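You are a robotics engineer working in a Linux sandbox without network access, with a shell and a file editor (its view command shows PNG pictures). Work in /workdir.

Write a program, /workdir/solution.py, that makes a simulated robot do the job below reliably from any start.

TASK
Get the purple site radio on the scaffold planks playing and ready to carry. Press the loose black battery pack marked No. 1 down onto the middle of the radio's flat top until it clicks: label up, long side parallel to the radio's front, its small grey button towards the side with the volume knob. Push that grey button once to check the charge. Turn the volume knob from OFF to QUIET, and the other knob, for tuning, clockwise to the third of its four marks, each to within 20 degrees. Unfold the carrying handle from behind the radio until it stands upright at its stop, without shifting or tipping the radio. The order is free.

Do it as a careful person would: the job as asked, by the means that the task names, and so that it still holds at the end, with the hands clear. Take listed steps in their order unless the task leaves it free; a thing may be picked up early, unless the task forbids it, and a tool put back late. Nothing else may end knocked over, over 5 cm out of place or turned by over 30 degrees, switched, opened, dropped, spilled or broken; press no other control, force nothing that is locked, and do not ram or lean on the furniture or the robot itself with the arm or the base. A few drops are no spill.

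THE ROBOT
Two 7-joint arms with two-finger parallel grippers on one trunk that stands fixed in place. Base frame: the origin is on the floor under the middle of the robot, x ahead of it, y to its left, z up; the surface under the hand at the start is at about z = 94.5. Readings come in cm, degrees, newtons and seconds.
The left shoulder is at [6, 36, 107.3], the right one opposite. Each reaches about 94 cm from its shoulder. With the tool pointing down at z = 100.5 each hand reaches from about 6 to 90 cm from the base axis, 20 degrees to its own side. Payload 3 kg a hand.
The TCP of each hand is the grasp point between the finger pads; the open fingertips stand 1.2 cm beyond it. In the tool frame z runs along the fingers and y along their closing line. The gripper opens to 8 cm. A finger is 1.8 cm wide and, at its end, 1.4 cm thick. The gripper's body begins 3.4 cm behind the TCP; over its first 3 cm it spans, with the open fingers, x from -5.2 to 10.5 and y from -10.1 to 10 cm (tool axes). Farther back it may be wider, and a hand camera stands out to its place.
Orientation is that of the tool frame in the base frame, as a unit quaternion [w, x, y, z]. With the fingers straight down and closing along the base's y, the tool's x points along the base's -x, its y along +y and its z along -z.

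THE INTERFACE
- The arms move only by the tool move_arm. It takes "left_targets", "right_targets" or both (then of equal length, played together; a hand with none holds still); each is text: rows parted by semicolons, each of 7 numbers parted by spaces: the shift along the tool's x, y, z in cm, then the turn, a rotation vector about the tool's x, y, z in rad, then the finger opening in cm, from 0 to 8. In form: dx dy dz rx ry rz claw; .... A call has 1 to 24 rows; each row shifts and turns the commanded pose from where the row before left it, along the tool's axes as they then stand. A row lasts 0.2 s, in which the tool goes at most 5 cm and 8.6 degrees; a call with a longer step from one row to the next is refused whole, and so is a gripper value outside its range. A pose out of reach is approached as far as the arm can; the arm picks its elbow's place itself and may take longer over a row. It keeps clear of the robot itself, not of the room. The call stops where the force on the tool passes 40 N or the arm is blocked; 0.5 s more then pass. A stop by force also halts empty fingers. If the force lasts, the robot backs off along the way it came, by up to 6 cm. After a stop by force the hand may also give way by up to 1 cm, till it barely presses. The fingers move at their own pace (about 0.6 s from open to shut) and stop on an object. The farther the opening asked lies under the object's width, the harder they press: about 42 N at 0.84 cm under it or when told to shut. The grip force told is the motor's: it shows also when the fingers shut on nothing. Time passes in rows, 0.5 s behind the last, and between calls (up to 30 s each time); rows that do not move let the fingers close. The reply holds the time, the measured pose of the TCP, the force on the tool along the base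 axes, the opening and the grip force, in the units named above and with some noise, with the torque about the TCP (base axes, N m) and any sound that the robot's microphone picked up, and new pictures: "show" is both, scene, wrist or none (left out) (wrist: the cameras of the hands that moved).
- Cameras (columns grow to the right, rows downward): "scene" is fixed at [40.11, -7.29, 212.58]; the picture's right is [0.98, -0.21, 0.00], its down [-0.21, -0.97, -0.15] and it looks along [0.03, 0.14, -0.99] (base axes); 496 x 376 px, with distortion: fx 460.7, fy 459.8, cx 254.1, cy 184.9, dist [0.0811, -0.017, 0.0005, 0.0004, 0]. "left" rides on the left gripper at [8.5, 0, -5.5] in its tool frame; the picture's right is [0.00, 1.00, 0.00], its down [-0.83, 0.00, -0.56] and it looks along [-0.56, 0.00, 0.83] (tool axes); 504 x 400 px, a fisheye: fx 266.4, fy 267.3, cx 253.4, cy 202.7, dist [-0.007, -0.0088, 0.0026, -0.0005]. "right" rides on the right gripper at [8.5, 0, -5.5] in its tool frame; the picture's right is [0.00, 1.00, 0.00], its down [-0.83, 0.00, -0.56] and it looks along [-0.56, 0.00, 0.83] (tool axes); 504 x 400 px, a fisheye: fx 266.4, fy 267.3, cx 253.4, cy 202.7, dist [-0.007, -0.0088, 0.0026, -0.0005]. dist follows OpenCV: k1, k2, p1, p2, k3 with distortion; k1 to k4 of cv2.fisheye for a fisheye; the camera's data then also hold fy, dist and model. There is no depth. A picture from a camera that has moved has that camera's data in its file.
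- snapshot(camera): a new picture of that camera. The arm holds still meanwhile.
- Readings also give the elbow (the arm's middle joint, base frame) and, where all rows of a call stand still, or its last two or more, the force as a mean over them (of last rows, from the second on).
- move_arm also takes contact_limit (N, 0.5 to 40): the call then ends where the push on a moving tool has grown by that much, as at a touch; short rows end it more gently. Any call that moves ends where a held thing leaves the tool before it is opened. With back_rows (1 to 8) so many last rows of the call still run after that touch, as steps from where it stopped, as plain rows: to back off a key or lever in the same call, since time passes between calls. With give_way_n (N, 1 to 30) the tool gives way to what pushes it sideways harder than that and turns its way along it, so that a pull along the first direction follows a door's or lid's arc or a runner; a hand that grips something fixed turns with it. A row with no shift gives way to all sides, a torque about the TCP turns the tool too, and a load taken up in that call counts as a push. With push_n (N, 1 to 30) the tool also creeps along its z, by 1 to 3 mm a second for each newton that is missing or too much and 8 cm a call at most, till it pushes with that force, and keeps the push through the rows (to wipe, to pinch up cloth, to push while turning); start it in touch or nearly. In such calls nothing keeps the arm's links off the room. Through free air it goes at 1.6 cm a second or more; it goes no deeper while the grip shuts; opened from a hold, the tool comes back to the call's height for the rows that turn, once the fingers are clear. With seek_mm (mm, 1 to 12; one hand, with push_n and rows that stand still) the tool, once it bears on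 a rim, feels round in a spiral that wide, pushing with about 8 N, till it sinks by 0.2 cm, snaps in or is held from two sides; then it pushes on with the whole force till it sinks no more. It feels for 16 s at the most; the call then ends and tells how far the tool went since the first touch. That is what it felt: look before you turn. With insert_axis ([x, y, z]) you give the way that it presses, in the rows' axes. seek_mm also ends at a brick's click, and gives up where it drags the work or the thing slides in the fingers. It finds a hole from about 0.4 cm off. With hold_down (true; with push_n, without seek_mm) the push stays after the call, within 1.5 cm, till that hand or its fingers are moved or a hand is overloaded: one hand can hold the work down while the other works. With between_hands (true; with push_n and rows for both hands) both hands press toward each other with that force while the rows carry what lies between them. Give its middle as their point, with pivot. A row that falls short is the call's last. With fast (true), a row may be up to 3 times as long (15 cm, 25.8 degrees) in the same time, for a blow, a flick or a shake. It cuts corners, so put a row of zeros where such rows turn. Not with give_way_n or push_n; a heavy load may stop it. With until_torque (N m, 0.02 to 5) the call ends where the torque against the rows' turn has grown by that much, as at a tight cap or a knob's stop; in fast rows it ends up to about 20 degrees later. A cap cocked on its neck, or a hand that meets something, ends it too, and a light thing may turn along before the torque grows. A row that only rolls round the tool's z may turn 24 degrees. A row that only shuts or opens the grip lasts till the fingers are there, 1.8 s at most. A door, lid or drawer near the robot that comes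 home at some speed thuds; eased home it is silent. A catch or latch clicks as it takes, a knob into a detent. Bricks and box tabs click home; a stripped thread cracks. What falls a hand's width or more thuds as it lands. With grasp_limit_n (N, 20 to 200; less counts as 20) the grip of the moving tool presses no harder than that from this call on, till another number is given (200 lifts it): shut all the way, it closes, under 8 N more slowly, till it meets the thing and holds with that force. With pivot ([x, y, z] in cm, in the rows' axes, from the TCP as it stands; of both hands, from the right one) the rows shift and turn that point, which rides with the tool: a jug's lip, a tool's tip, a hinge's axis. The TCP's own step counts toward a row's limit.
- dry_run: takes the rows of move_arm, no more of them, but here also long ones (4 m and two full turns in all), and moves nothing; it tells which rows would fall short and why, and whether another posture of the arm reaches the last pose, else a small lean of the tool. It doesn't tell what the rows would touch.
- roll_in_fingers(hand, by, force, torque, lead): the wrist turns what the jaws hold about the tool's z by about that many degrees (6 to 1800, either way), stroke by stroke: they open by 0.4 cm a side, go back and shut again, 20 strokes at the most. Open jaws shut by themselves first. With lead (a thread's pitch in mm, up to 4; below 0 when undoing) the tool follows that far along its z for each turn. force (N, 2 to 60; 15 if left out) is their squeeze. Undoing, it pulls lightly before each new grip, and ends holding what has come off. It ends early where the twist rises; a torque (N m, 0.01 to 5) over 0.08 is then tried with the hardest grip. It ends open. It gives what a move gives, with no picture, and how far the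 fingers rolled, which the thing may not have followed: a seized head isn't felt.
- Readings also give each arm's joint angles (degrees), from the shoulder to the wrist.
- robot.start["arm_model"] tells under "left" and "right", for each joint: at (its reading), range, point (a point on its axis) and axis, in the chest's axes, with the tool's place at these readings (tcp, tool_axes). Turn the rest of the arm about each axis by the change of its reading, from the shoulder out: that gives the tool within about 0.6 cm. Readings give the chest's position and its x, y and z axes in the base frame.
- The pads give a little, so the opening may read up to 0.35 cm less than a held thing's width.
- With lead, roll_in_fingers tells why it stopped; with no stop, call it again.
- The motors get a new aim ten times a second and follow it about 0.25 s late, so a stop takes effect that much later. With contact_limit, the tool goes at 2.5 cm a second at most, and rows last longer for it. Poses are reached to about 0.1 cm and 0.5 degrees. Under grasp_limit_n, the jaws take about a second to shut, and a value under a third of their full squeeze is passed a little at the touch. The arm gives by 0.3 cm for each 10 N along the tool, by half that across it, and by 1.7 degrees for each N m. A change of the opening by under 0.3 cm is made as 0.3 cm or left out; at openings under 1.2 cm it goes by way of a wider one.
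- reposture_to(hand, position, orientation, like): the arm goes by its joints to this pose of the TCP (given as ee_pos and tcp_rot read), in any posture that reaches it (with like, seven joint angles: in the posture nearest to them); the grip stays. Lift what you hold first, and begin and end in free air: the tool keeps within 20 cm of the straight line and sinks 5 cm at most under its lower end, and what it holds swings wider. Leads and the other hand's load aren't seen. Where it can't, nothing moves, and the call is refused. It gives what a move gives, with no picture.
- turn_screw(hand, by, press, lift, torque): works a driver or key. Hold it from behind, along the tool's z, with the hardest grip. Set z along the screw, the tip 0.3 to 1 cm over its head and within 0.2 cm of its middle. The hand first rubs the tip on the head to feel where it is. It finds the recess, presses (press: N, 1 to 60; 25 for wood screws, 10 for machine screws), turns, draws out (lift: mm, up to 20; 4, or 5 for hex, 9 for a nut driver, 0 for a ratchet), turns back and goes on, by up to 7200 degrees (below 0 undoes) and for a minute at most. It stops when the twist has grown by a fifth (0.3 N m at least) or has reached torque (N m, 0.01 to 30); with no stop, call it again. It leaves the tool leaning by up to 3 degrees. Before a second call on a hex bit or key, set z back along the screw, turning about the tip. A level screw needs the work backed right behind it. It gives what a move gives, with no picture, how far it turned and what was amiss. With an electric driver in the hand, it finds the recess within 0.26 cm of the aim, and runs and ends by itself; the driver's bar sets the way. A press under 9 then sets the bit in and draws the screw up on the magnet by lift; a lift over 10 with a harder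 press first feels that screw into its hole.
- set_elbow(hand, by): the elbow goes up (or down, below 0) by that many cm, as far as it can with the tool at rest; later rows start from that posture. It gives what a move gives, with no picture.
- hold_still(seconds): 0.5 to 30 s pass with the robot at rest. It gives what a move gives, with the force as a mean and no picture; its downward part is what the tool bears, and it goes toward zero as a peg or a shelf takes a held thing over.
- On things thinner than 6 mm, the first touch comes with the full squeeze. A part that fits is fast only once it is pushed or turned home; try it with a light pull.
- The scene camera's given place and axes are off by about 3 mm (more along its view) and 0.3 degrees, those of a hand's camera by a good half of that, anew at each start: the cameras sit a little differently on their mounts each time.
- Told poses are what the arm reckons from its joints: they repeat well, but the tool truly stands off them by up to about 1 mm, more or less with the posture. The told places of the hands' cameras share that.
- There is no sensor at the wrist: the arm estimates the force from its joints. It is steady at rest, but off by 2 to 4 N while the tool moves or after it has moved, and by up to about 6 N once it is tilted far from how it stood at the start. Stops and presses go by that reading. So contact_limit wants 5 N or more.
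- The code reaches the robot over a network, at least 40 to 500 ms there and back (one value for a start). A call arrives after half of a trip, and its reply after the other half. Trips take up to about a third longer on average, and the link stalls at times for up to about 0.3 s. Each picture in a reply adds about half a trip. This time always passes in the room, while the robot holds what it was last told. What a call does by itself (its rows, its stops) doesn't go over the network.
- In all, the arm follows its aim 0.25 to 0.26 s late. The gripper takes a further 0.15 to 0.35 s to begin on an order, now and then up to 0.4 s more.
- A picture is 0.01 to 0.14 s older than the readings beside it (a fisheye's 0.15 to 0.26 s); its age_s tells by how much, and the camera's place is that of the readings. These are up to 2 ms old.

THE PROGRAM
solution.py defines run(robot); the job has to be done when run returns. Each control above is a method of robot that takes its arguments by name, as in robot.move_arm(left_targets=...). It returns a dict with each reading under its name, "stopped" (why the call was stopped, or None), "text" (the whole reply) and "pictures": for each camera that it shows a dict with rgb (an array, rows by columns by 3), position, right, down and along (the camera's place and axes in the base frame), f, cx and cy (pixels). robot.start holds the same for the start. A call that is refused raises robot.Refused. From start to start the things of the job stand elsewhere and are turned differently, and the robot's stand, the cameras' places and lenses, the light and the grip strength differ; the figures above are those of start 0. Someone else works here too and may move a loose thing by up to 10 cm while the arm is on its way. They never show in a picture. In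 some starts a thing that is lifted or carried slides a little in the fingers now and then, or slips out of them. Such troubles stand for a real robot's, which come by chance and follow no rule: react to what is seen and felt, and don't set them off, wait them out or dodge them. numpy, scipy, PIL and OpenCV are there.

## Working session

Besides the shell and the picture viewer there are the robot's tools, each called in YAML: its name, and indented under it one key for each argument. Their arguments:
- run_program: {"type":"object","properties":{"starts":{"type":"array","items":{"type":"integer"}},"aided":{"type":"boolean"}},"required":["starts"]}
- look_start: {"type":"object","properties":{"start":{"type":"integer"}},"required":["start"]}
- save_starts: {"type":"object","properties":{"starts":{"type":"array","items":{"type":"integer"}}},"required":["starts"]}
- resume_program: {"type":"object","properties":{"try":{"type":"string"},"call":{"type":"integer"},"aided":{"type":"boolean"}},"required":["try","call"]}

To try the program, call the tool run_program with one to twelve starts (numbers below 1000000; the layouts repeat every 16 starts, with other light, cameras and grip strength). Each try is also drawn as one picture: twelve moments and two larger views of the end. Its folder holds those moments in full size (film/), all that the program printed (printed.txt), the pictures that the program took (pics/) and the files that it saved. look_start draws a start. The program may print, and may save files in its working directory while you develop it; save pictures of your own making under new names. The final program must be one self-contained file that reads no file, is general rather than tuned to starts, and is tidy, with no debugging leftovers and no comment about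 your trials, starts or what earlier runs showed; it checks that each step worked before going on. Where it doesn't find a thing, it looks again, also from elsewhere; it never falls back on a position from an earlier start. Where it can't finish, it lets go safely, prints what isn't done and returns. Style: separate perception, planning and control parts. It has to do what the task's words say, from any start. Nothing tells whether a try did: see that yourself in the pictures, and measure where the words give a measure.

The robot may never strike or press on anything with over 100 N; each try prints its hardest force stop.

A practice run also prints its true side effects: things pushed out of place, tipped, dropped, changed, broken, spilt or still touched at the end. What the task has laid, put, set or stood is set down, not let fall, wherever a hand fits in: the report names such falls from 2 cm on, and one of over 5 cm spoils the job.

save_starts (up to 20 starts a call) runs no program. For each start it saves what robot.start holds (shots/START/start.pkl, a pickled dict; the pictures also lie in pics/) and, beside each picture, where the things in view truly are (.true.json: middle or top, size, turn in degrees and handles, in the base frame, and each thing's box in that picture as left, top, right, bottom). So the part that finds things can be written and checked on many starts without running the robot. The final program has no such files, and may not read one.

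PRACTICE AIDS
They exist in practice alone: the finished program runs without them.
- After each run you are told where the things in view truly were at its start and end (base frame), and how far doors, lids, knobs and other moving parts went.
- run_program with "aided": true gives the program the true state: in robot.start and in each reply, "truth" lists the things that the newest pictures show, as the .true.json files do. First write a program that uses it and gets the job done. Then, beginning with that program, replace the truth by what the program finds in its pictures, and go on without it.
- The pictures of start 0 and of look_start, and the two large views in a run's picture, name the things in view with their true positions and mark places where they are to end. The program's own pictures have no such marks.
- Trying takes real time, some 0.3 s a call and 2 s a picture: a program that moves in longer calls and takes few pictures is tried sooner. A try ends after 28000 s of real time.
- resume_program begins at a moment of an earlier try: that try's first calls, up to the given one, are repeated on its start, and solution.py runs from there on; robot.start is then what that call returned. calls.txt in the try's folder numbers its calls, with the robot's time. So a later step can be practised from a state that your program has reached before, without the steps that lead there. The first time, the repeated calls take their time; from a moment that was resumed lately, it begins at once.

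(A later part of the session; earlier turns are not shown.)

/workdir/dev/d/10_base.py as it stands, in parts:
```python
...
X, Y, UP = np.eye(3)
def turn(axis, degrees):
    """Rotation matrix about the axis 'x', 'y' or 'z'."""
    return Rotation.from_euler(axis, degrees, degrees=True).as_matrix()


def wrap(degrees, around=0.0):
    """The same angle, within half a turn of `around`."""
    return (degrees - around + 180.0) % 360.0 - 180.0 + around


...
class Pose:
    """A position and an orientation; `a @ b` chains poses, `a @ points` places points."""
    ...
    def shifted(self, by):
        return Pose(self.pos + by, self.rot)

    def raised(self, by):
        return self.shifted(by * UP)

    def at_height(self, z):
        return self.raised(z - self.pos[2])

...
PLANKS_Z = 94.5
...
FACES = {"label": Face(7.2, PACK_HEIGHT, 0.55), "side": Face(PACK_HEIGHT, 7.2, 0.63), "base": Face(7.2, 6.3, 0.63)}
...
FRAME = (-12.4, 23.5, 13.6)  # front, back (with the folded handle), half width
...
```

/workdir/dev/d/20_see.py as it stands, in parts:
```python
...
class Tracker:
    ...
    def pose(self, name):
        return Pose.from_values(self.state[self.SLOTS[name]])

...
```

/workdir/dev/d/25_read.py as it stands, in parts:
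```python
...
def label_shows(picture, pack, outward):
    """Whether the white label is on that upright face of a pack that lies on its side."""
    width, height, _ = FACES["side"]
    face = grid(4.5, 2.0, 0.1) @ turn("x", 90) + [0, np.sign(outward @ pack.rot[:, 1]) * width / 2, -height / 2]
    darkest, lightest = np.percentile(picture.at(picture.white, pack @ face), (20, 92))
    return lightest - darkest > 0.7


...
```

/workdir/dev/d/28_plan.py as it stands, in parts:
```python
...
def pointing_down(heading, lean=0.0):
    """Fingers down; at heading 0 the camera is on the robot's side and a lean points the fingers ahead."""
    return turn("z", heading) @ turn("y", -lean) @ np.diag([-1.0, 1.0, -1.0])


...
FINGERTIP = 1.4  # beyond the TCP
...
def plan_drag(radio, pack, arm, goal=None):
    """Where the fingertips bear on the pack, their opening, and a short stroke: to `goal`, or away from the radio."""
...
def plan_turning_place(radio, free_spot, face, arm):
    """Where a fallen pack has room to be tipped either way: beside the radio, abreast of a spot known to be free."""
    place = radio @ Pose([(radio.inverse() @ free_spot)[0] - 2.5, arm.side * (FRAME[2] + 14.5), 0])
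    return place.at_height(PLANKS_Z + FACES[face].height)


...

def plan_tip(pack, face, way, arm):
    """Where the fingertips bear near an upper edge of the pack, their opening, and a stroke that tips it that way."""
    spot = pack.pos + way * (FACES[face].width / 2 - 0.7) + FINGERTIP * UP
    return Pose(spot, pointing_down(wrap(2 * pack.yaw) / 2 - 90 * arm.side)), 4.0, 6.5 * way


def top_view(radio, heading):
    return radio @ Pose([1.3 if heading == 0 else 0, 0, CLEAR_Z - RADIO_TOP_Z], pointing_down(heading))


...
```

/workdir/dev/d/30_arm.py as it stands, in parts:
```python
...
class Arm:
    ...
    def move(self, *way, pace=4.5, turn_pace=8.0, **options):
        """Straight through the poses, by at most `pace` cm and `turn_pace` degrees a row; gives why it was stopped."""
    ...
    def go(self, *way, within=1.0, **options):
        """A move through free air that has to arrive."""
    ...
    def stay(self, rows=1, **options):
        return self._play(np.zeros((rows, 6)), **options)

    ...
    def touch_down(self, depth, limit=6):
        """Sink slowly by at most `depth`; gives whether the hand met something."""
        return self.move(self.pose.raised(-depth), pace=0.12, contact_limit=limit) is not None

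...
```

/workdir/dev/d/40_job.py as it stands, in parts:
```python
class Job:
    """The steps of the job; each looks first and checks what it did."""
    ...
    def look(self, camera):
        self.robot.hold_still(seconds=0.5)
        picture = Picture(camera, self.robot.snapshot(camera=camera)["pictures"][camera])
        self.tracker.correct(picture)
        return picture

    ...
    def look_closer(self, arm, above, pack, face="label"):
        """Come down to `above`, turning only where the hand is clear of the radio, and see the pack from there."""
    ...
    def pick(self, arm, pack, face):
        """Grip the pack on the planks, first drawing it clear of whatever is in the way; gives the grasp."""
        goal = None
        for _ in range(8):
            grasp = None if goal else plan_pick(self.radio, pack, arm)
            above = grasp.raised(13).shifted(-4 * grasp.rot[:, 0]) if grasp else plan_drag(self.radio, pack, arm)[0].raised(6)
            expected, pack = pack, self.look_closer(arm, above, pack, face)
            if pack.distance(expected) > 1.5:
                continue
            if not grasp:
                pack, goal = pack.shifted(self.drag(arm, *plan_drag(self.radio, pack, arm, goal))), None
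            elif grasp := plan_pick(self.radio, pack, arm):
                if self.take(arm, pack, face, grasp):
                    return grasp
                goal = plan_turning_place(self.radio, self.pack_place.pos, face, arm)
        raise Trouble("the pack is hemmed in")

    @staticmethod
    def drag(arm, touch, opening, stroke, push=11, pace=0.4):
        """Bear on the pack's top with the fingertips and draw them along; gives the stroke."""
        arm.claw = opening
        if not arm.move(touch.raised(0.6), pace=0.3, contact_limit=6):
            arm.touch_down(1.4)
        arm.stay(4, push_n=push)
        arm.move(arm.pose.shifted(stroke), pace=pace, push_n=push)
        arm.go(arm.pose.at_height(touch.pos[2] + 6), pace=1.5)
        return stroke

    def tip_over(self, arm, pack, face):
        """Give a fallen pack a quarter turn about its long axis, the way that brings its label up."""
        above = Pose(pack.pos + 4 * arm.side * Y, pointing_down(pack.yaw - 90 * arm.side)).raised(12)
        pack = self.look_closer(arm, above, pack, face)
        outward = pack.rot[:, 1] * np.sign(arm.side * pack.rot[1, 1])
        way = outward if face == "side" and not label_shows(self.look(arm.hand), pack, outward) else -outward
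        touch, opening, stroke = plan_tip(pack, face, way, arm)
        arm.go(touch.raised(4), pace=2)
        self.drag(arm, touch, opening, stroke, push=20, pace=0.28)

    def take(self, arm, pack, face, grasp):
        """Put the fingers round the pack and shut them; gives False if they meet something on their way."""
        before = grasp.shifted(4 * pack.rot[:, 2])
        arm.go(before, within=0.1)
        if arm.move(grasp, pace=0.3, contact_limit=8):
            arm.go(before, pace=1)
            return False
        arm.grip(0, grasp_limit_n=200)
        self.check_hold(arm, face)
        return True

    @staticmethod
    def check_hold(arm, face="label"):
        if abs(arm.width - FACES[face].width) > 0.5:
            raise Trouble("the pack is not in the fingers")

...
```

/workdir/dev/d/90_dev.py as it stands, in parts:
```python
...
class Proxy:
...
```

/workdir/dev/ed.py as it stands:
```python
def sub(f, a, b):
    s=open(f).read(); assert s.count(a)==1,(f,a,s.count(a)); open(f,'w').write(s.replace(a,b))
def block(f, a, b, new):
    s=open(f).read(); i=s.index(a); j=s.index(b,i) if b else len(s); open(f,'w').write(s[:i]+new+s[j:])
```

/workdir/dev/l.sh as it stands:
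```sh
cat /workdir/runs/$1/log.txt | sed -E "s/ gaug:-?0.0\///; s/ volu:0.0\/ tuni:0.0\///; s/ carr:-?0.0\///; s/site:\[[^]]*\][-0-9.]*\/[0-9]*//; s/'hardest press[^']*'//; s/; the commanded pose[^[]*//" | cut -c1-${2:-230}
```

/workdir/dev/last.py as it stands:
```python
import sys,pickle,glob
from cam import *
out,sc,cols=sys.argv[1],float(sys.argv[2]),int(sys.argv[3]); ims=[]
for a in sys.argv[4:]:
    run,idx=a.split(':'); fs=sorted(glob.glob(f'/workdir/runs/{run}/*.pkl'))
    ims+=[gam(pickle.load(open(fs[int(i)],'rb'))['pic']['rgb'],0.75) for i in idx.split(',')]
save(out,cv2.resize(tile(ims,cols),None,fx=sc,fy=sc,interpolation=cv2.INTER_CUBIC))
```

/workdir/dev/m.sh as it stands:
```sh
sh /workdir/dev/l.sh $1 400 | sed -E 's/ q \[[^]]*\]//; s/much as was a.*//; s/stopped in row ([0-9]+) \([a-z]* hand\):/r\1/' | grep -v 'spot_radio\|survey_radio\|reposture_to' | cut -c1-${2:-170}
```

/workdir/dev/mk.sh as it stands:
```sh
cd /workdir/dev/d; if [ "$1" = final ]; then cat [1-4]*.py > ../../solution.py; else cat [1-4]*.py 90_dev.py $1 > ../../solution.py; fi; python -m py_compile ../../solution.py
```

```bash
cd /workdir/dev; cat > x_tip2.py <<'E'

def run(robot):
    robot.start['arm_model'] = {h: {'point': [[6, 36 * s, 0]]} for h, s in (('left', 1), ('right', -1))}
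    job = Job(Proxy(robot)); arm = job.right; arm.claw = 8
    c = np.array([45.5, -17.1, 100])
    for push, inset, opening in ((20, 0.7, 4), (14, 0.2, 4)):
        arm.go(Pose([c[0], c[1] - 4, 113], pointing_down(90))); job.look('right')
        t = job.robot.T['battery pack']; c = np.array(t['centre']); yaw = wrap(2 * t['yaw']) / 2
        if t['tilt'] < 150: return
        way = turn('z', yaw) @ Y
        touch = Pose([*c[:2], 100.8] + way * (3.6 - inset) + FINGERTIP * UP, pointing_down(yaw + 90))
        arm.claw = opening; arm.go(touch.raised(0.6), pace=2); arm.touch_down(1.4); arm.stay(4, push_n=push)
        for i in range(9):
            job.look('right'); t = job.robot.T.get('battery pack')
            print(push, i, arm.pose.pos - c, arm.force, t and (t['tilt'], np.round(t['centre'] - c, 1), t['foot_top_z']), flush=True)
            if i < 8: arm.move(arm.pose.shifted(0.85 * way), pace=0.3, push_n=push)
        arm.go(arm.pose.at_height(108))
E
sh mk.sh ../x_tip2.py
```

```text
(no output)
```

resume_program:
  try: "034_start220"
  call: 133
  aided: true

```text
start 220: the program ran to its end; ended at 320 s after 66 calls; force stops 0; side effects: battery tipped; picture: runs/036_start220/film.png
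truly, at the start (base frame, cm): site radio middle [53.0, 11.0, 108.3], turned -90.0 degrees; battery gauge button middle [46.0, -13.0, 100.7], slid to -0.0 (shut 0.0, open 0.3); radio volume knob middle [44.9, 16.0, 108.0], turned to 0.0 degrees (shut 0.0, open 180.0); radio tuning knob middle [44.9, 6.0, 108.0], turned to 0.0 degrees (shut 0.0, open 210.0); radio carrying handle middle [72.6, 11.0, 118.8], turned to -0.0 degrees (shut 0.0, open 90.0)
truly, at the end (base frame, cm): site radio middle [52.9, 11.1, 108.3], turned -91.0 degrees; radio volume knob middle [44.9, 16.2, 108.0], turned to 0.0 degrees (shut 0.0, open 180.0); radio tuning knob middle [44.7, 6.2, 108.0], turned to 0.0 degrees (shut 0.0, open 210.0); radio carrying handle middle [72.5, 10.8, 118.8], turned to -0.0 degrees (shut 0.0, open 90.0); battery pack middle [43.8, -19.8, 97.8], turned -178.0 degrees; screw gun bit middle [28.2, 37.8, 98.2], turned to -0.2 degrees (shut 0.0, open 360.0)
truly, parts that move: battery gauge button slides from 0 (shut) to 3 (open) mm: -0 at the start, -0 to -0 on the way, -0 at the end; radio volume knob turns from 0 (shut) to 180 (open) degrees: 0 at the start, 0 to 0 on the way, 0 at the end; radio tuning knob turns from 0 (shut) to 210 (open) degrees: 0 at the start, 0 to 0 on the way, 0 at the end; radio carrying handle turns from 0 (shut) to 90 (open) degrees: -0 at the start, -0 to -0 on the way, -0 at the end; screw gun bit turns from 0 (shut) to 360 (open) degrees: -0.2 at the start, -0.2 to -0.2 on the way, -0.2 at the end
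20 0 [0.28 3.29 4.09] [ 2.1  4.4 18.2] (176, array([0.1, 0.1, 0. ]), [94.5, 101.1])
20 1 [0.42 3.94 3.86] [ 7.2 -0.8 18.4] (171, array([0.2, 0.5, 0.1]), [94.5, 101.4])
20 2 [0.44 4.63 3.89] [ 7.4 -3.9 19.1] (164, array([0.2, 0.9, 0.5]), [94.5, 102.0])
20 3 [0.47 5.56 3.77] [ 6.2  0.  18.6] (155, array([0.2, 1.5, 0.8]), [94.5, 102.8])
20 4 [0.42 6.57 3.49] [ 6.6  3.1 14.5] (145, array([0.2, 2.3, 1.1]), [94.5, 103.4])
20 5 [0.26 7.31 2.73] [1.1 3.3 6.1] (135, array([0.2, 2.6, 1.3]), [94.5, 103.7])
20 6 [0.26 8.05 1.56] [ 0.1 -1.5  0.3] (176, array([-0.9, -1.7,  0. ]), [94.5, 101.1])
20 7 [ 0.25  8.84 -0.21] [-0.8 -1.6  0.5] (176, array([-0.9, -1.7,  0. ]), [94.5, 101.1])
20 8 [ 0.33  9.63 -1.9 ] [-0.4 -3.7  3.6] (176, array([-0.9, -1.6,  0. ]), [94.5, 101.1])
14 0 [0.11 3.65 4.18] [ 1.1  2.9 11.1] (177, array([0.1, 0.1, 0. ]), [94.5, 101.1])
14 1 [0.14 4.39 3.82] [ 2.4 -0.4  7.3] (171, array([0.1, 0.5, 0.1]), [94.5, 101.4])
14 2 [0.16 5.13 3.77] [ 1.1 -3.3 14.6] (163, array([0.2, 1. , 0.5]), [94.5, 102.1])
14 3 [0.13 6.04 3.61] [ 3.7 -1.6 10.9] (155, array([0.2, 1.6, 0.8]), [94.5, 102.8])
14 4 [0.06 6.94 3.3 ] [ 2.1 -0.3  7.9] (146, array([0.1, 2.3, 1.1]), [94.5, 103.3])
14 5 [0.05 7.78 2.82] [ 2.1 -0.3  5.7] (136, array([0.1, 3. , 1.3]), [94.5, 103.7])
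14 6 [-0.02  8.53  2.11] [-0.1 -1.3  3.7] (135, array([0.1, 3.2, 1.3]), [94.5, 103.7])
14 7 [-0.03  9.37  1.26] [ 0.2 -2.2  0.3] (176, array([-0.7, -0.9,  0. ]), [94.5, 101.1])
14 8 [-0.07 10.2  -0.1 ] [-0.4 -1.2  1.3] (176, array([-0.7, -0.9,  0. ]), [94.5, 101.1])
```

```bash
cd /workdir/dev; python last.py /tmp/a.png 0.9 3 036_start220:1,3,5,6,7,8
```

```text
(no output)
```

View /tmp/a.png

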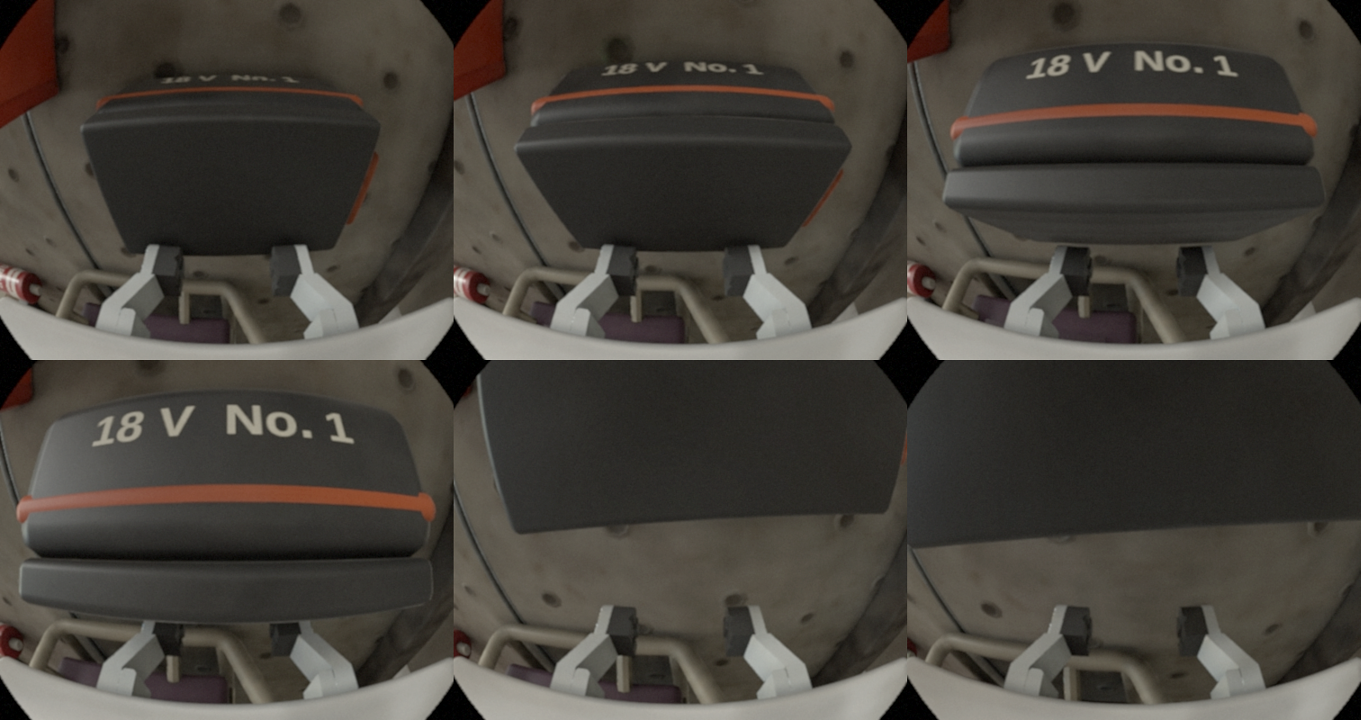

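```bash
cd /workdir/dev; cat > x_tip.py <<'E'

def run(robot):
    robot.start['arm_model'] = {h: {'point': [[6, 36 * s, 0]]} for h, s in (('left', 1), ('right', -1))}
    job = Job(Proxy(robot)); arm = job.right; arm.claw = 8
    c = np.array([45.5, -17.1, 100])
    for rep in range(REPS):
      for name, (push, first, inset, fwd, down) in VARIANTS.items():
        for k in range(2):
            arm.go(Pose([c[0], c[1] - 4, 113], pointing_down(90))); job.look('right')
            t = job.robot.T['battery pack']; c = np.array(t['centre'])
            face = 'base' if t['tilt'] > 150 else 'side' if t['tilt'] > 60 else 'label'
            if k == 1 and face == 'base': break
            yaw = wrap(2 * t['yaw']) / 2
            way = turn('z', yaw) @ Y * (1 if face == 'base' else -1)
            top = Pose([*c[:2], PLANKS_Z + FACES[face].height])
            touch = Pose(top.pos + way * (FACES[face].width / 2 - inset) + FINGERTIP * UP, pointing_down(yaw + 90))
            arm.claw = 4; arm.go(touch.raised(4), touch.raised(0.6), pace=2); arm.touch_down(1.4); arm.stay(4, push_n=push)
            arm.move(arm.pose.shifted(first * way), pace=0.3, push_n=push)
            arm.move(arm.pose.shifted(fwd * way - down * UP))
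            arm.go(arm.pose.at_height(108))
            arm.go(Pose([c[0], c[1] - 4, 113], pointing_down(90))); job.look('right')
            t2 = job.robot.T['battery pack']
            print(name, face, t['tilt'], '->', t2['tilt'], np.round(np.array(t2['centre']) - c, 1), t2['centre'], t2['yaw'], flush=True)
            c = np.array(t2['centre'])
            if c[1] > -8 or abs(c[0] - 45.5) > 5: return
REPS = 2
VARIANTS = {'a': (18, 3.0, 0.7, 3.5, 1.7), 'b': (18, 2.2, 0.7, 4.1, 1.6), 'c': (18, 3.0, 0.7, 3.5, 2.3), 'd': (14, 2.6, 0.4, 3.6, 1.9)}
E
sh mk.sh ../x_tip.py
```

```text
(no output)
```

resume_program:
  try: "034_start220"
  call: 133
  aided: true

```text
start 220: the program ran to its end; ended at 520 s after 192 calls; force stops 0; side effects: battery tipped; picture: runs/037_start220/film.png
truly, at the start (base frame, cm): site radio middle [53.0, 11.0, 108.3], turned -90.0 degrees; battery gauge button middle [46.0, -13.0, 100.7], slid to -0.0 (shut 0.0, open 0.3); radio volume knob middle [44.9, 16.0, 108.0], turned to 0.0 degrees (shut 0.0, open 180.0); radio tuning knob middle [44.9, 6.0, 108.0], turned to 0.0 degrees (shut 0.0, open 210.0); radio carrying handle middle [72.6, 11.0, 118.8], turned to -0.0 degrees (shut 0.0, open 90.0)
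truly, at the end (base frame, cm): site radio middle [52.4, 12.1, 108.3], turned -96.0 degrees; radio volume knob middle [44.8, 17.9, 108.0], turned to 0.0 degrees (shut 0.0, open 180.0); radio tuning knob middle [43.8, 8.0, 108.0], turned to 0.0 degrees (shut 0.0, open 210.0); radio carrying handle middle [71.9, 10.2, 118.8], turned to -0.0 degrees (shut 0.0, open 90.0); battery pack middle [44.1, -14.3, 97.8], turned 176.0 degrees; screw gun bit middle [28.2, 37.8, 98.2], turned to -0.2 degrees (shut 0.0, open 360.0)
truly, parts that move: battery gauge button slides from 0 (shut) to 3 (open) mm: -0 at the start, -0 to 3 on the way, 3 at the end; radio volume knob turns from 0 (shut) to 180 (open) degrees: 0 at the start, 0 to 0 on the way, 0 at the end; radio tuning knob turns from 0 (shut) to 210 (open) degrees: 0 at the start, 0 to 0 on the way, 0 at the end; radio carrying handle turns from 0 (shut) to 90 (open) degrees: -0 at the start, -0 to -0 on the way, -0 at the end; screw gun bit turns from 0 (shut) to 360 (open) degrees: -0.2 at the start, -0.2 to -0.2 on the way, -0.2 at the end
a base 176 -> 90 [0.4 5.5 0.3] [45.8, -11.7, 98.1] 178.0
a side 90 -> 176 [-0.6 -5.2 -0.3] [45.2, -16.9, 97.8] 178.0
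b base 176 -> 90 [0.4 5.2 0.3] [45.6, -11.7, 98.1] 178.0
b side 90 -> 176 [-0.5 -4.9 -0.3] [45.1, -16.6, 97.8] 178.0
c base 176 -> 90 [0.3 5.3 0.3] [45.4, -11.3, 98.1] 178.0
c side 90 -> 176 [-0.5 -4.9 -0.3] [44.9, -16.2, 97.8] 178.0
d base 176 -> 90 [0.4 5.3 0.3] [45.3, -10.9, 98.1] 178.0
d side 90 -> 176 [-0.5 -5.  -0.3] [44.8, -15.9, 97.8] 177.0
a base 176 -> 90 [0.4 5.3 0.3] [45.2, -10.6, 98.1] 177.0
a side 90 -> 176 [-0.6 -5.  -0.3] [44.6, -15.6, 97.8] 177.0
b base 176 -> 90 [0.5 5.2 0.3] [45.1, -10.4, 98.1] 177.0
b side 90 -> 176 [-0.5 -4.9 -0.3] [44.6, -15.3, 97.8] 177.0
c base 176 -> 90 [0.3 5.2 0.3] [44.9, -10.1, 98.1] 176.0
c side 90 -> 176 [-0.5 -4.6 -0.3] [44.4, -14.7, 97.8] 176.0
d base 176 -> 90 [0.5 5.4 0.3] [44.9, -9.3, 98.1] 176.0
d side 90 -> 176 [-0.8 -5.  -0.3] [44.1, -14.3, 97.8] 176.0
```

```bash
cd /workdir/dev/d; python - <<'E'
exec(open('../ed.py').read())
block('40_job.py','    @staticmethod\n    def drag(','    def take(','''    @staticmethod
    def stroke(arm, touch, by, push):
        """Bear on the pack's top with the fingertips and move them along."""
        if not arm.move(touch.raised(0.6), pace=0.3, contact_limit=6):
            arm.touch_down(1.4)
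        arm.stay(4, push_n=push)
        arm.move(arm.pose.shifted(by), pace=0.35, push_n=push)

    def drag(self, arm, pack, goal):
        """Slide the pack a little way; gives where it should lie then."""
        touch, arm.claw, by = plan_drag(self.radio, pack, arm, goal)
        self.stroke(arm, touch, by, push=11)
        arm.go(arm.pose.raised(6), pace=1.5)
        return pack.shifted(by)

    def tip_over(self, arm, pack, face):
        """Give a fallen pack a quarter turn about its long axis, the way that brings its label up."""
        above = Pose(pack.pos + 4 * arm.side * Y, pointing_down(pack.yaw - 90 * arm.side)).raised(12)
        pack = self.look_closer(arm, above, pack, face)
        outward = pack.rot[:, 1] * np.sign(arm.side * pack.rot[1, 1])
        way = outward if face == "side" and not label_shows(self.look(arm.hand), pack, outward) else -outward
        touch = plan_tip(pack, face, way, arm)
        arm.claw = 4.0
        arm.go(touch.raised(4), pace=2)
        self.stroke(arm, touch, 2.6 * way, push=18)
        arm.move(arm.pose.shifted(3.7 * way - 1.8 * UP))  # in one row, which swings it past its balance
        arm.go(arm.pose.raised(8), pace=1.5)

''')
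sub('40_job.py','pack, goal = pack.shifted(self.drag(arm, *plan_drag(self.radio, pack, arm, goal))), None','pack, goal = self.drag(arm, pack, goal), None')
block('28_plan.py','def plan_tip(','def top_view(','''def plan_tip(pack, face, way, arm):
    """Where the fingertips bear on the pack, near an upper edge, to tip it that way."""
    spot = pack.pos + way * (FACES[face].width / 2 - 0.7) + FINGERTIP * UP
    return Pose(spot, pointing_down(wrap(2 * pack.yaw) / 2 - 90 * arm.side))


''')
sub('28_plan.py','[0] - 2.5, arm.side * (FRAME[2] + 14.5), 0])','[0] - 3, arm.side * (FRAME[2] + 17), 0])')
E
cd ..; rm -rf d_v2; cp -r d d_v2; sh mk.sh
```

```text
(no output)
```

run_program:
  starts: [232,237,227,234]
  aided: true

```text
start 232: the program ran to its end; ended at 367 s after 193 calls; force stops 0; side effects: none; picture: runs/038_start232/film.png
truly, at the start (base frame, cm): site radio middle [46.9, -3.8, 108.3], turned -88.0 degrees; battery gauge button middle [46.0, -28.0, 100.7], slid to -0.0 (shut 0.0, open 0.3); radio volume knob middle [38.6, 0.9, 108.0], turned to 0.0 degrees (shut 0.0, open 180.0); radio tuning knob middle [39.0, -9.0, 108.0], turned to 0.0 degrees (shut 0.0, open 210.0); radio carrying handle middle [66.5, -3.1, 118.8], turned to -0.0 degrees (shut 0.0, open 90.0)
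truly, at the end (base frame, cm): site radio middle [46.6, -3.7, 108.3], turned -87.0 degrees; battery gauge button middle [45.0, -1.8, 126.9], slid to -0.0 (shut 0.0, open 0.3); radio volume knob middle [38.2, 0.8, 107.8], turned to 90.0 degrees (shut 0.0, open 180.0); radio tuning knob middle [38.7, -9.1, 107.8], turned to 139.5 degrees (shut 0.0, open 210.0); radio carrying handle middle [53.5, -3.4, 131.1], turned to 90.0 degrees (shut 0.0, open 90.0); battery pack middle [37.2, 46.7, 98.1], turned -155.0 degrees
truly, parts that move: battery gauge button slides from 0 (shut) to 3 (open) mm: -0 at the start, -0 to 1.8 on the way, -0 at the end; radio volume knob turns from 0 (shut) to 180 (open) degrees: 0 at the start, 0 to 90 on the way, 90 at the end; radio tuning knob turns from 0 (shut) to 210 (open) degrees: 0 at the start, 0 to 139.9 on the way, 139.5 at the end; radio carrying handle turns from 0 (shut) to 90 (open) degrees: -0 at the start, -0 to 90 on the way, 90 at the end; laser pendulum switch turns from 0 (shut) to 60 (open) degrees: -0 at the start, -0 to -0 on the way, -0 at the end; screw gun bit turns from 0 (shut) to 360 (open) degrees: -0.2 at the start, -0.2 to -0.2 on the way, -0.2 at the end; screw gun trigger slides from 0 (shut) to 8 (open) mm: -0 at the start, -0 to -0 on the way, -0 at the end; bit case lid turns from 0 (shut) to 120 (open) degrees: -0 at the start, -0 to -0 on the way, -0 at the end

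start 237: the program ran to its end; ended at 394 s after 196 calls; force stops 1, the hardest at 40 N; side effects: none; picture: runs/038_start237/film.png
truly, at the start (base frame, cm): site radio middle [61.6, 15.5, 108.3], turned -90.0 degrees; battery gauge button middle [51.0, -3.0, 100.7], slid to -0.0 (shut 0.0, open 0.3); radio volume knob middle [53.5, 20.5, 108.0], turned to 0.0 degrees (shut 0.0, open 180.0); radio tuning knob middle [53.5, 10.5, 108.0], turned to 0.0 degrees (shut 0.0, open 210.0); radio carrying handle middle [81.2, 15.5, 118.8], turned to -0.0 degrees (shut 0.0, open 90.0)
truly, at the end (base frame, cm): site radio middle [61.4, 15.5, 108.3], turned -90.0 degrees; battery gauge button middle [60.0, 17.5, 126.9], slid to -0.0 (shut 0.0, open 0.3); radio volume knob middle [53.3, 20.5, 107.8], turned to 90.0 degrees (shut 0.0, open 180.0); radio tuning knob middle [53.3, 10.5, 107.8], turned to 138.9 degrees (shut 0.0, open 210.0); radio carrying handle middle [69.0, 15.5, 131.1], turned to 87.3 degrees (shut 0.0, open 90.0); screw gun bit middle [33.2, 47.8, 98.2], turned to -0.2 degrees (shut 0.0, open 360.0)
truly, parts that move: battery gauge button slides from 0 (shut) to 3 (open) mm: -0 at the start, -0 to 2 on the way, -0 at the end; radio volume knob turns from 0 (shut) to 180 (open) degrees: 0 at the start, 0 to 90.2 on the way, 90 at the end; radio tuning knob turns from 0 (shut) to 210 (open) degrees: 0 at the start, 0 to 139.9 on the way, 138.9 at the end; radio carrying handle turns from 0 (shut) to 90 (open) degrees: -0 at the start, -0 to 87.3 on the way, 87.3 at the end; screw gun bit turns from 0 (shut) to 360 (open) degrees: -0.2 at the start, -0.2 to -0.2 on the way, -0.2 at the end; laser pendulum switch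 turns from 0 (shut) to 60 (open) degrees: -0 at the start, -0 to -0 on the way, -0 at the end; screw gun trigger slides from 0 (shut) to 8 (open) mm: -0 at the start, -0 to -0 on the way, -0 at the end; bit case lid turns from 0 (shut) to 120 (open) degrees: -0 at the start, -0 to -0 on the way, -0 at the end

start 227: the program ran to its end; ended at 316 s after 183 calls; force stops 0; side effects: none; picture: runs/038_start227/film.png
truly, at the start (base frame, cm): site radio middle [55.4, 18.9, 108.3], turned -87.0 degrees; battery gauge button middle [46.0, -8.0, 100.7], slid to -0.0 (shut 0.0, open 0.3); radio volume knob middle [47.0, 23.4, 108.0], turned to 0.0 degrees (shut 0.0, open 180.0); radio tuning knob middle [47.6, 13.4, 108.0], turned to 0.0 degrees (shut 0.0, open 210.0); radio carrying handle middle [75.0, 20.1, 118.8], turned to -0.0 degrees (shut 0.0, open 90.0)
truly, at the end (base frame, cm): site radio middle [55.1, 19.0, 108.3], turned -86.0 degrees; battery gauge button middle [53.5, 20.9, 126.9], slid to -0.0 (shut 0.0, open 0.3); radio volume knob middle [46.7, 23.4, 107.8], turned to 90.0 degrees (shut 0.0, open 180.0); radio tuning knob middle [47.3, 13.4, 107.8], turned to 138.1 degrees (shut 0.0, open 210.0); radio carrying handle middle [62.1, 19.4, 131.1], turned to 90.0 degrees (shut 0.0, open 90.0); battery pack middle [53.7, 18.9, 123.6], turned -86.0 degrees; screw gun bit middle [28.2, 42.8, 98.2], turned to -0.2 degrees (shut 0.0, open 360.0)
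truly, parts that move: battery gauge button slides from 0 (shut) to 3 (open) mm: -0 at the start, -0 to 1.7 on the way, -0 at the end; radio volume knob turns from 0 (shut) to 180 (open) degrees: 0 at the start, 0 to 90 on the way, 90 at the end; radio tuning knob turns from 0 (shut) to 210 (open) degrees: 0 at the start, 0 to 139.5 on the way, 138.1 at the end; radio carrying handle turns from 0 (shut) to 90 (open) degrees: -0 at the start, -0 to 90 on the way, 90 at the end; screw gun bit turns from 0 (shut) to 360 (open) degrees: -0.2 at the start, -0.2 to -0.2 on the way, -0.2 at the end; laser pendulum switch turns from 0 (shut) to 60 (open) degrees: -0 at the start, -0 to -0 on the way, -0 at the end; screw gun trigger slides from 0 (shut) to 8 (open) mm: -0 at the start, -0 to -0 on the way, -0 at the end; bit case lid turns from 0 (shut) to 120 (open) degrees: -0 at the start, -0 to -0 on the way, -0 at the end

start 234: the program ran to its end; ended at 440 s after 240 calls; force stops 0; side effects: none; picture: runs/038_start234/film.png
truly, at the start (base frame, cm): site radio middle [51.6, 17.1, 108.3], turned -92.0 degrees; battery gauge button middle [46.0, -3.0, 100.7], slid to -0.0 (shut 0.0, open 0.3); radio volume knob middle [43.6, 22.4, 108.0], turned to 0.0 degrees (shut 0.0, open 180.0); radio tuning knob middle [43.3, 12.4, 108.0], turned to 0.0 degrees (shut 0.0, open 210.0); radio carrying handle middle [71.2, 16.6, 118.8], turned to -0.0 degrees (shut 0.0, open 90.0)
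truly, at the end (base frame, cm): site radio middle [51.4, 17.2, 108.3], turned -92.0 degrees; battery gauge button middle [50.0, 19.2, 126.9], slid to -0.0 (shut 0.0, open 0.3); radio volume knob middle [43.4, 22.4, 107.8], turned to 90.0 degrees (shut 0.0, open 180.0); radio tuning knob middle [43.2, 12.4, 107.8], turned to 0.0 degrees (shut 0.0, open 210.0); radio carrying handle middle [58.4, 17.0, 131.1], turned to 90.0 degrees (shut 0.0, open 90.0); battery pack middle [50.0, 17.2, 123.6], turned -92.0 degrees; screw gun bit middle [28.2, 47.8, 98.2], turned to -0.2 degrees (shut 0.0, open 360.0); steel straightedge middle [26.8, -50.0, 96.2], turned 0.0 degrees
truly, parts that move: battery gauge button slides from 0 (shut) to 3 (open) mm: -0 at the start, -0 to 2.5 on the way, -0 at the end; radio volume knob turns from 0 (shut) to 180 (open) degrees: 0 at the start, 0 to 90.1 on the way, 90 at the end; radio tuning knob turns from 0 (shut) to 210 (open) degrees: 0 at the start, 0 to 0 on the way, 0 at the end; radio carrying handle turns from 0 (shut) to 90 (open) degrees: -0 at the start, -0 to 90 on the way, 90 at the end; screw gun bit turns from 0 (shut) to 360 (open) degrees: -0.2 at the start, -0.2 to -0.2 on the way, -0.2 at the end; laser pendulum switch turns from 0 (shut) to 60 (open) degrees: -0 at the start, -0 to -0 on the way, -0 at the end; screw gun trigger slides from 0 (shut) to 8 (open) mm: -0 at the start, -0 to -0 on the way, -0 at the end; bit case lid turns from 0 (shut) to 120 (open) degrees: -0 at the start, -0 to -0 on the way, -0 at the end
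Not done: the radio is not set and playing: the fingers met something on their way round the knob
```

```bash
cd /workdir/dev; sh l.sh 038_start234 220 | awk '/see_front/{f=1} f' | sed -E 's/much as was a.*//; s/stopped in row ([0-9]+) \([a-z]* hand\):/r\1/' | head -34; echo; sh l.sh 038_start237 220 | awk '/raise_handle/{f=1} f' | sed -E 's/much as was a.*//; s/stopped in row ([0-9]+) \([a-z]* hand\):/r\1/' | head -30;  sh l.sh 038_start237 220 | grep -i 'force on\|40 N'
```

```text
#137 snap 23 right see_front  batt:[50.5, 17.2, 123.6]-92.0/0
    follow <[ 52.92  17.15 120.64] -1.7>
    pointer_angle -90.43
#138 r 12  > 249.9 [39.3, 22.55, 107.97] F [-0.2, -0.4, -0.6] w 2.97 q [116, 28, -48, 109, -76, 58, -145]  
#139 r 1  > 250.9 [40.49, 22.56, 107.89] F [-0.1, 0.6, -1.4] w 2.97 q [116, 29, -50, 108, -75, 56, -145]  
#140 r 1  > 251.7 [40.56, 22.54, 108.03] F [0.2, 0.9, -1.0] w 2.97 q [116, 29, -50, 108, -75, 56, -144]  
#141 r 7 {'contact_limit': 8} > 253.7 [42.25, 22.52, 107.98] F [-6.3, -0.3, 0.7] w 2.97 q [114, 30, -50, 107, -76, 54, -145]  
#142 r 1 {'grasp_limit_n': 20} > 255.2 [42.28, 22.59, 108.08] F [-5.7, 1.1, 1.4] w 1.1 q [114, 30, -50, 107, -76, 55, -145]  
#143 r 16  > 259.0 [42.32, 22.44, 108.25] F [-10.5, -0.6, 12.0] w 0.9 q [118, 32, -55, 107, -73, 52, -56]  ['heard: click']
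#144 r 1  > 260.8 [42.32, 22.43, 108.24] F [0.0, 0.9, -0.1] w 2.99 q [118, 32, -55, 107, -73, 52, -56]  
#145 r 4  > 262.2 [39.63, 22.38, 108.45] F [0.4, 0.4, -0.3] w 2.99 q [121, 30, -54, 109, -73, 55, -56]  
#146 r 2  > 263.2 [37.51, 17.63, 107.98] F [0.1, 0.1, 0.1] w 2.99 q [131, 28, -60, 120, -83, 63, -44]  
#148 snap 24 right see_front  volu:90.1/ tuni:0.0/ batt:[50.5, 17.2, 123.6]-92.0/0
    follow <[ 52.93  17.15 120.64] -1.8>
    pointer_angle 1.67
    pointer_angle -105.66
#149 r 14  > 267.9 [38.89, 12.56, 107.92] F [-2.0, 0.2, -0.1] w 2.99 q [132, 11, -62, 128, -87, 63, -152]  
#150 r 1  > 268.6 [40.21, 12.58, 107.95] F [-0.1, 0.1, -0.7] w 2.99 q [132, 14, -65, 127, -88, 60, -152]  
#151 r 7 {'contact_limit': 8} > 270.8 [42.0, 12.53, 108.03] F [-0.3, 0.3, -0.7] w 2.99 q [130, 15, -64, 126, -88, 58, -152] r7 CONTACT 
#152 r 2  > 271.8 [40.03, 12.53, 108.27] F [0.5, 1.5, -0.3] w 2.99 q [132, 12, -64, 127, -88, 62, -152]  
TROUBLE the fingers met something on their way round the knob
#153 r 13  > 275.0 [40.1, 12.59, 126.38] F [0.2, 0.4, -1.5] w 2.99 q [137, -12, -60, 122, -104, 84, -73]  
#154 r 13  > 278.2 [30.09, -19.88, 134.39] F [-0.9, 1.3, 0.1] w 2.99 q [125, -66, -30, 110, -35, 127, -91]  
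#155 r 13  > 281.4 [27.07, -30.97, 137.22] F [-1.7, -0.2, 0.7] w 2.99 q [85, -61, -21, 111, -23, 126, -30]  
#156 r 13  > 284.6 [24.13, -41.97, 140.0] F [-1.0, 0.5, -0.5] w 2.99 q [46, -58, -17, 107, -19, 128, 24]  
#158 snap 25 scene search_pictures  volu:90.1/ tuni:0.0/ batt:[50.5, 17.2, 123.6]-92.0/0
    spot_radio <[ 52.7   17.34 120.7 ] -3.0>
#159 l 11  > 288.9 [54.05, 17.31, 134.19] F [-0.7, 0.7, 2.0] w 7.96 q [45, -3, -23, 81, -1, 101, 19]  
#161 snap 26 left survey_radio  volu:90.1/ tuni:0.0/ batt:[50.5, 17.2, 123.6]-92.0/0
    spot_radio <[ 52.68  16.94 120.7 ] -3.0>
    locate <[ 52.94  17.25 120.73] -1.9>
#162 l 14  > 293.6 [52.71, 16.93, 134.22] F [0.0, -1.6, 2.6] w 7.96 q [46, -5, -22, 84, -2, 101, -69]  
#164 snap 27 left survey_radio  volu:90.1/ tuni:0.0/ batt:[50.5, 17.2, 123.6]-92.0/0
    spot_radio <[ 53.08  16.92 120.7 ] -3.0>

#177 snap 29 left raise_handle  volu:90.1/ tuni:138.9/ batt:[60.6, 15.5, 123.6]-90.0/0
    handle_angle 1
#178 l 1  > 353.7 [80.49, 26.15, 120.65] F [-0.5, -0.1, -1.6] w 7.99 q [-8, 42, 0, 55, 69, 95, -188]  
#179 l 5 {'contact_limit': 8} > 356.5 [80.49, 21.22, 120.72] F [1.2, 0.7, -2.7] w 7.99 q [-4, 40, 1, 57, 69, 91, -189]  
#180 l 20 {'contact_limit': 14} > 361.2 [79.02, 21.2, 129.45] F [3.9, 0.4, -7.8] w 7.99 q [-5, 39, 2, 49, 69, 94, -179]  
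#181 l 19 {'contact_limit': 14} > 365.8 [71.25, 21.18, 133.82] F [3.5, -0.3, -1.1] w 7.99 q [-6, 19, 3, 74, 69, 93, -184]  
#182 l 3  > 367.2 [70.96, 21.13, 133.65] F [2.2, -0.3, -1.9] w 7.99 q [-6, 18, 2, 75, 69, 93, -184]  
#183 l 3  > 368.6 [70.94, 21.14, 133.56] F [0.7, -0.4, -2.4] w 7.99 q [-6, 18, 2, 75, 69, 92, -184]  
#184 l 2  > 369.8 [70.83, 21.15, 133.65] F [2.8, 0.6, -3.9] w 7.99 q [-7, 18, 3, 75, 69, 93, -184]  
#185 l 3  > 371.1 [70.82, 21.15, 133.66] F [2.9, 0.6, -4.0] w 7.99 q [-7, 18, 3, 75, 69, 93, -184]  
#186 l 2  > 372.3 [70.55, 21.12, 133.73] F [5.5, 0.6, -5.3] w 7.99 q [-6, 17, 3, 76, 69, 93, -184]  
#187 l 3  > 373.6 [70.53, 21.13, 133.74] F [4.7, 0.8, -4.9] w 7.99 q [-6, 17, 3, 76, 69, 93, -184]  
#188 l 9  > 376.2 [71.55, 27.16, 133.51] F [-1.2, -1.2, -3.7] w 7.99 q [-11, 22, 1, 69, 69, 99, -184]  
#190 snap 30 left raise_handle  volu:90.0/ tuni:138.9/ carr:87.3/ batt:[60.0, 15.5, 123.6]-90.0/1
    handle_angle 89
#191 l 5  > 379.7 [71.49, 29.51, 138.2] F [0.0, 0.0, -2.8] w 7.99 q [-11, 40, 1, 24, 53, 114, -166]  ['left hand out of reach, approached as far as the arm can: row 4 (row 4: the arm is stretched; short by 1.7 cm and 7.0
#192 l 4  > 381.5 [61.47, 39.5, 138.17] F [1.9, -1.8, -1.7] w 7.99 q [-22, 11, 0, 68, 50, 113, -185]  
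#193 l 4  > 383.0 [61.42, 41.78, 140.12] F [0.9, -1.0, -3.4] w 7.99 q [-24, 16, 0, 58, 52, 118, -183]  
#194 l 14  > 386.6 [42.72, 41.89, 141.72] F [0.5, -0.6, -1.0] w 7.99 q [-26, -22, 11, 88, 4, 113, -104]  
#195 l 13  > 390.0 [24.01, 42.01, 139.97] F [-1.5, -0.1, 0.2] w 7.99 q [-51, -52, 10, 109, 10, 122, -40]  
#196 l 1 reposture_to > 393.5 [24.04, 41.99, 139.97] F [-1.6, -0.4, -0.8] w 7.99 q [39, -56, -16, 108, -17, 127, 20]  
#28 r 12 {'contact_limit': 6} > 53.9 [52.94, -2.06, 101.81] F [0.3, -2.7, 1.0] w 7.0 q [62, 4, -30, 126, 36, 42, -83] stopped in row 9 (right hand): the force on the tool passed its limit at 40 N (t 
```

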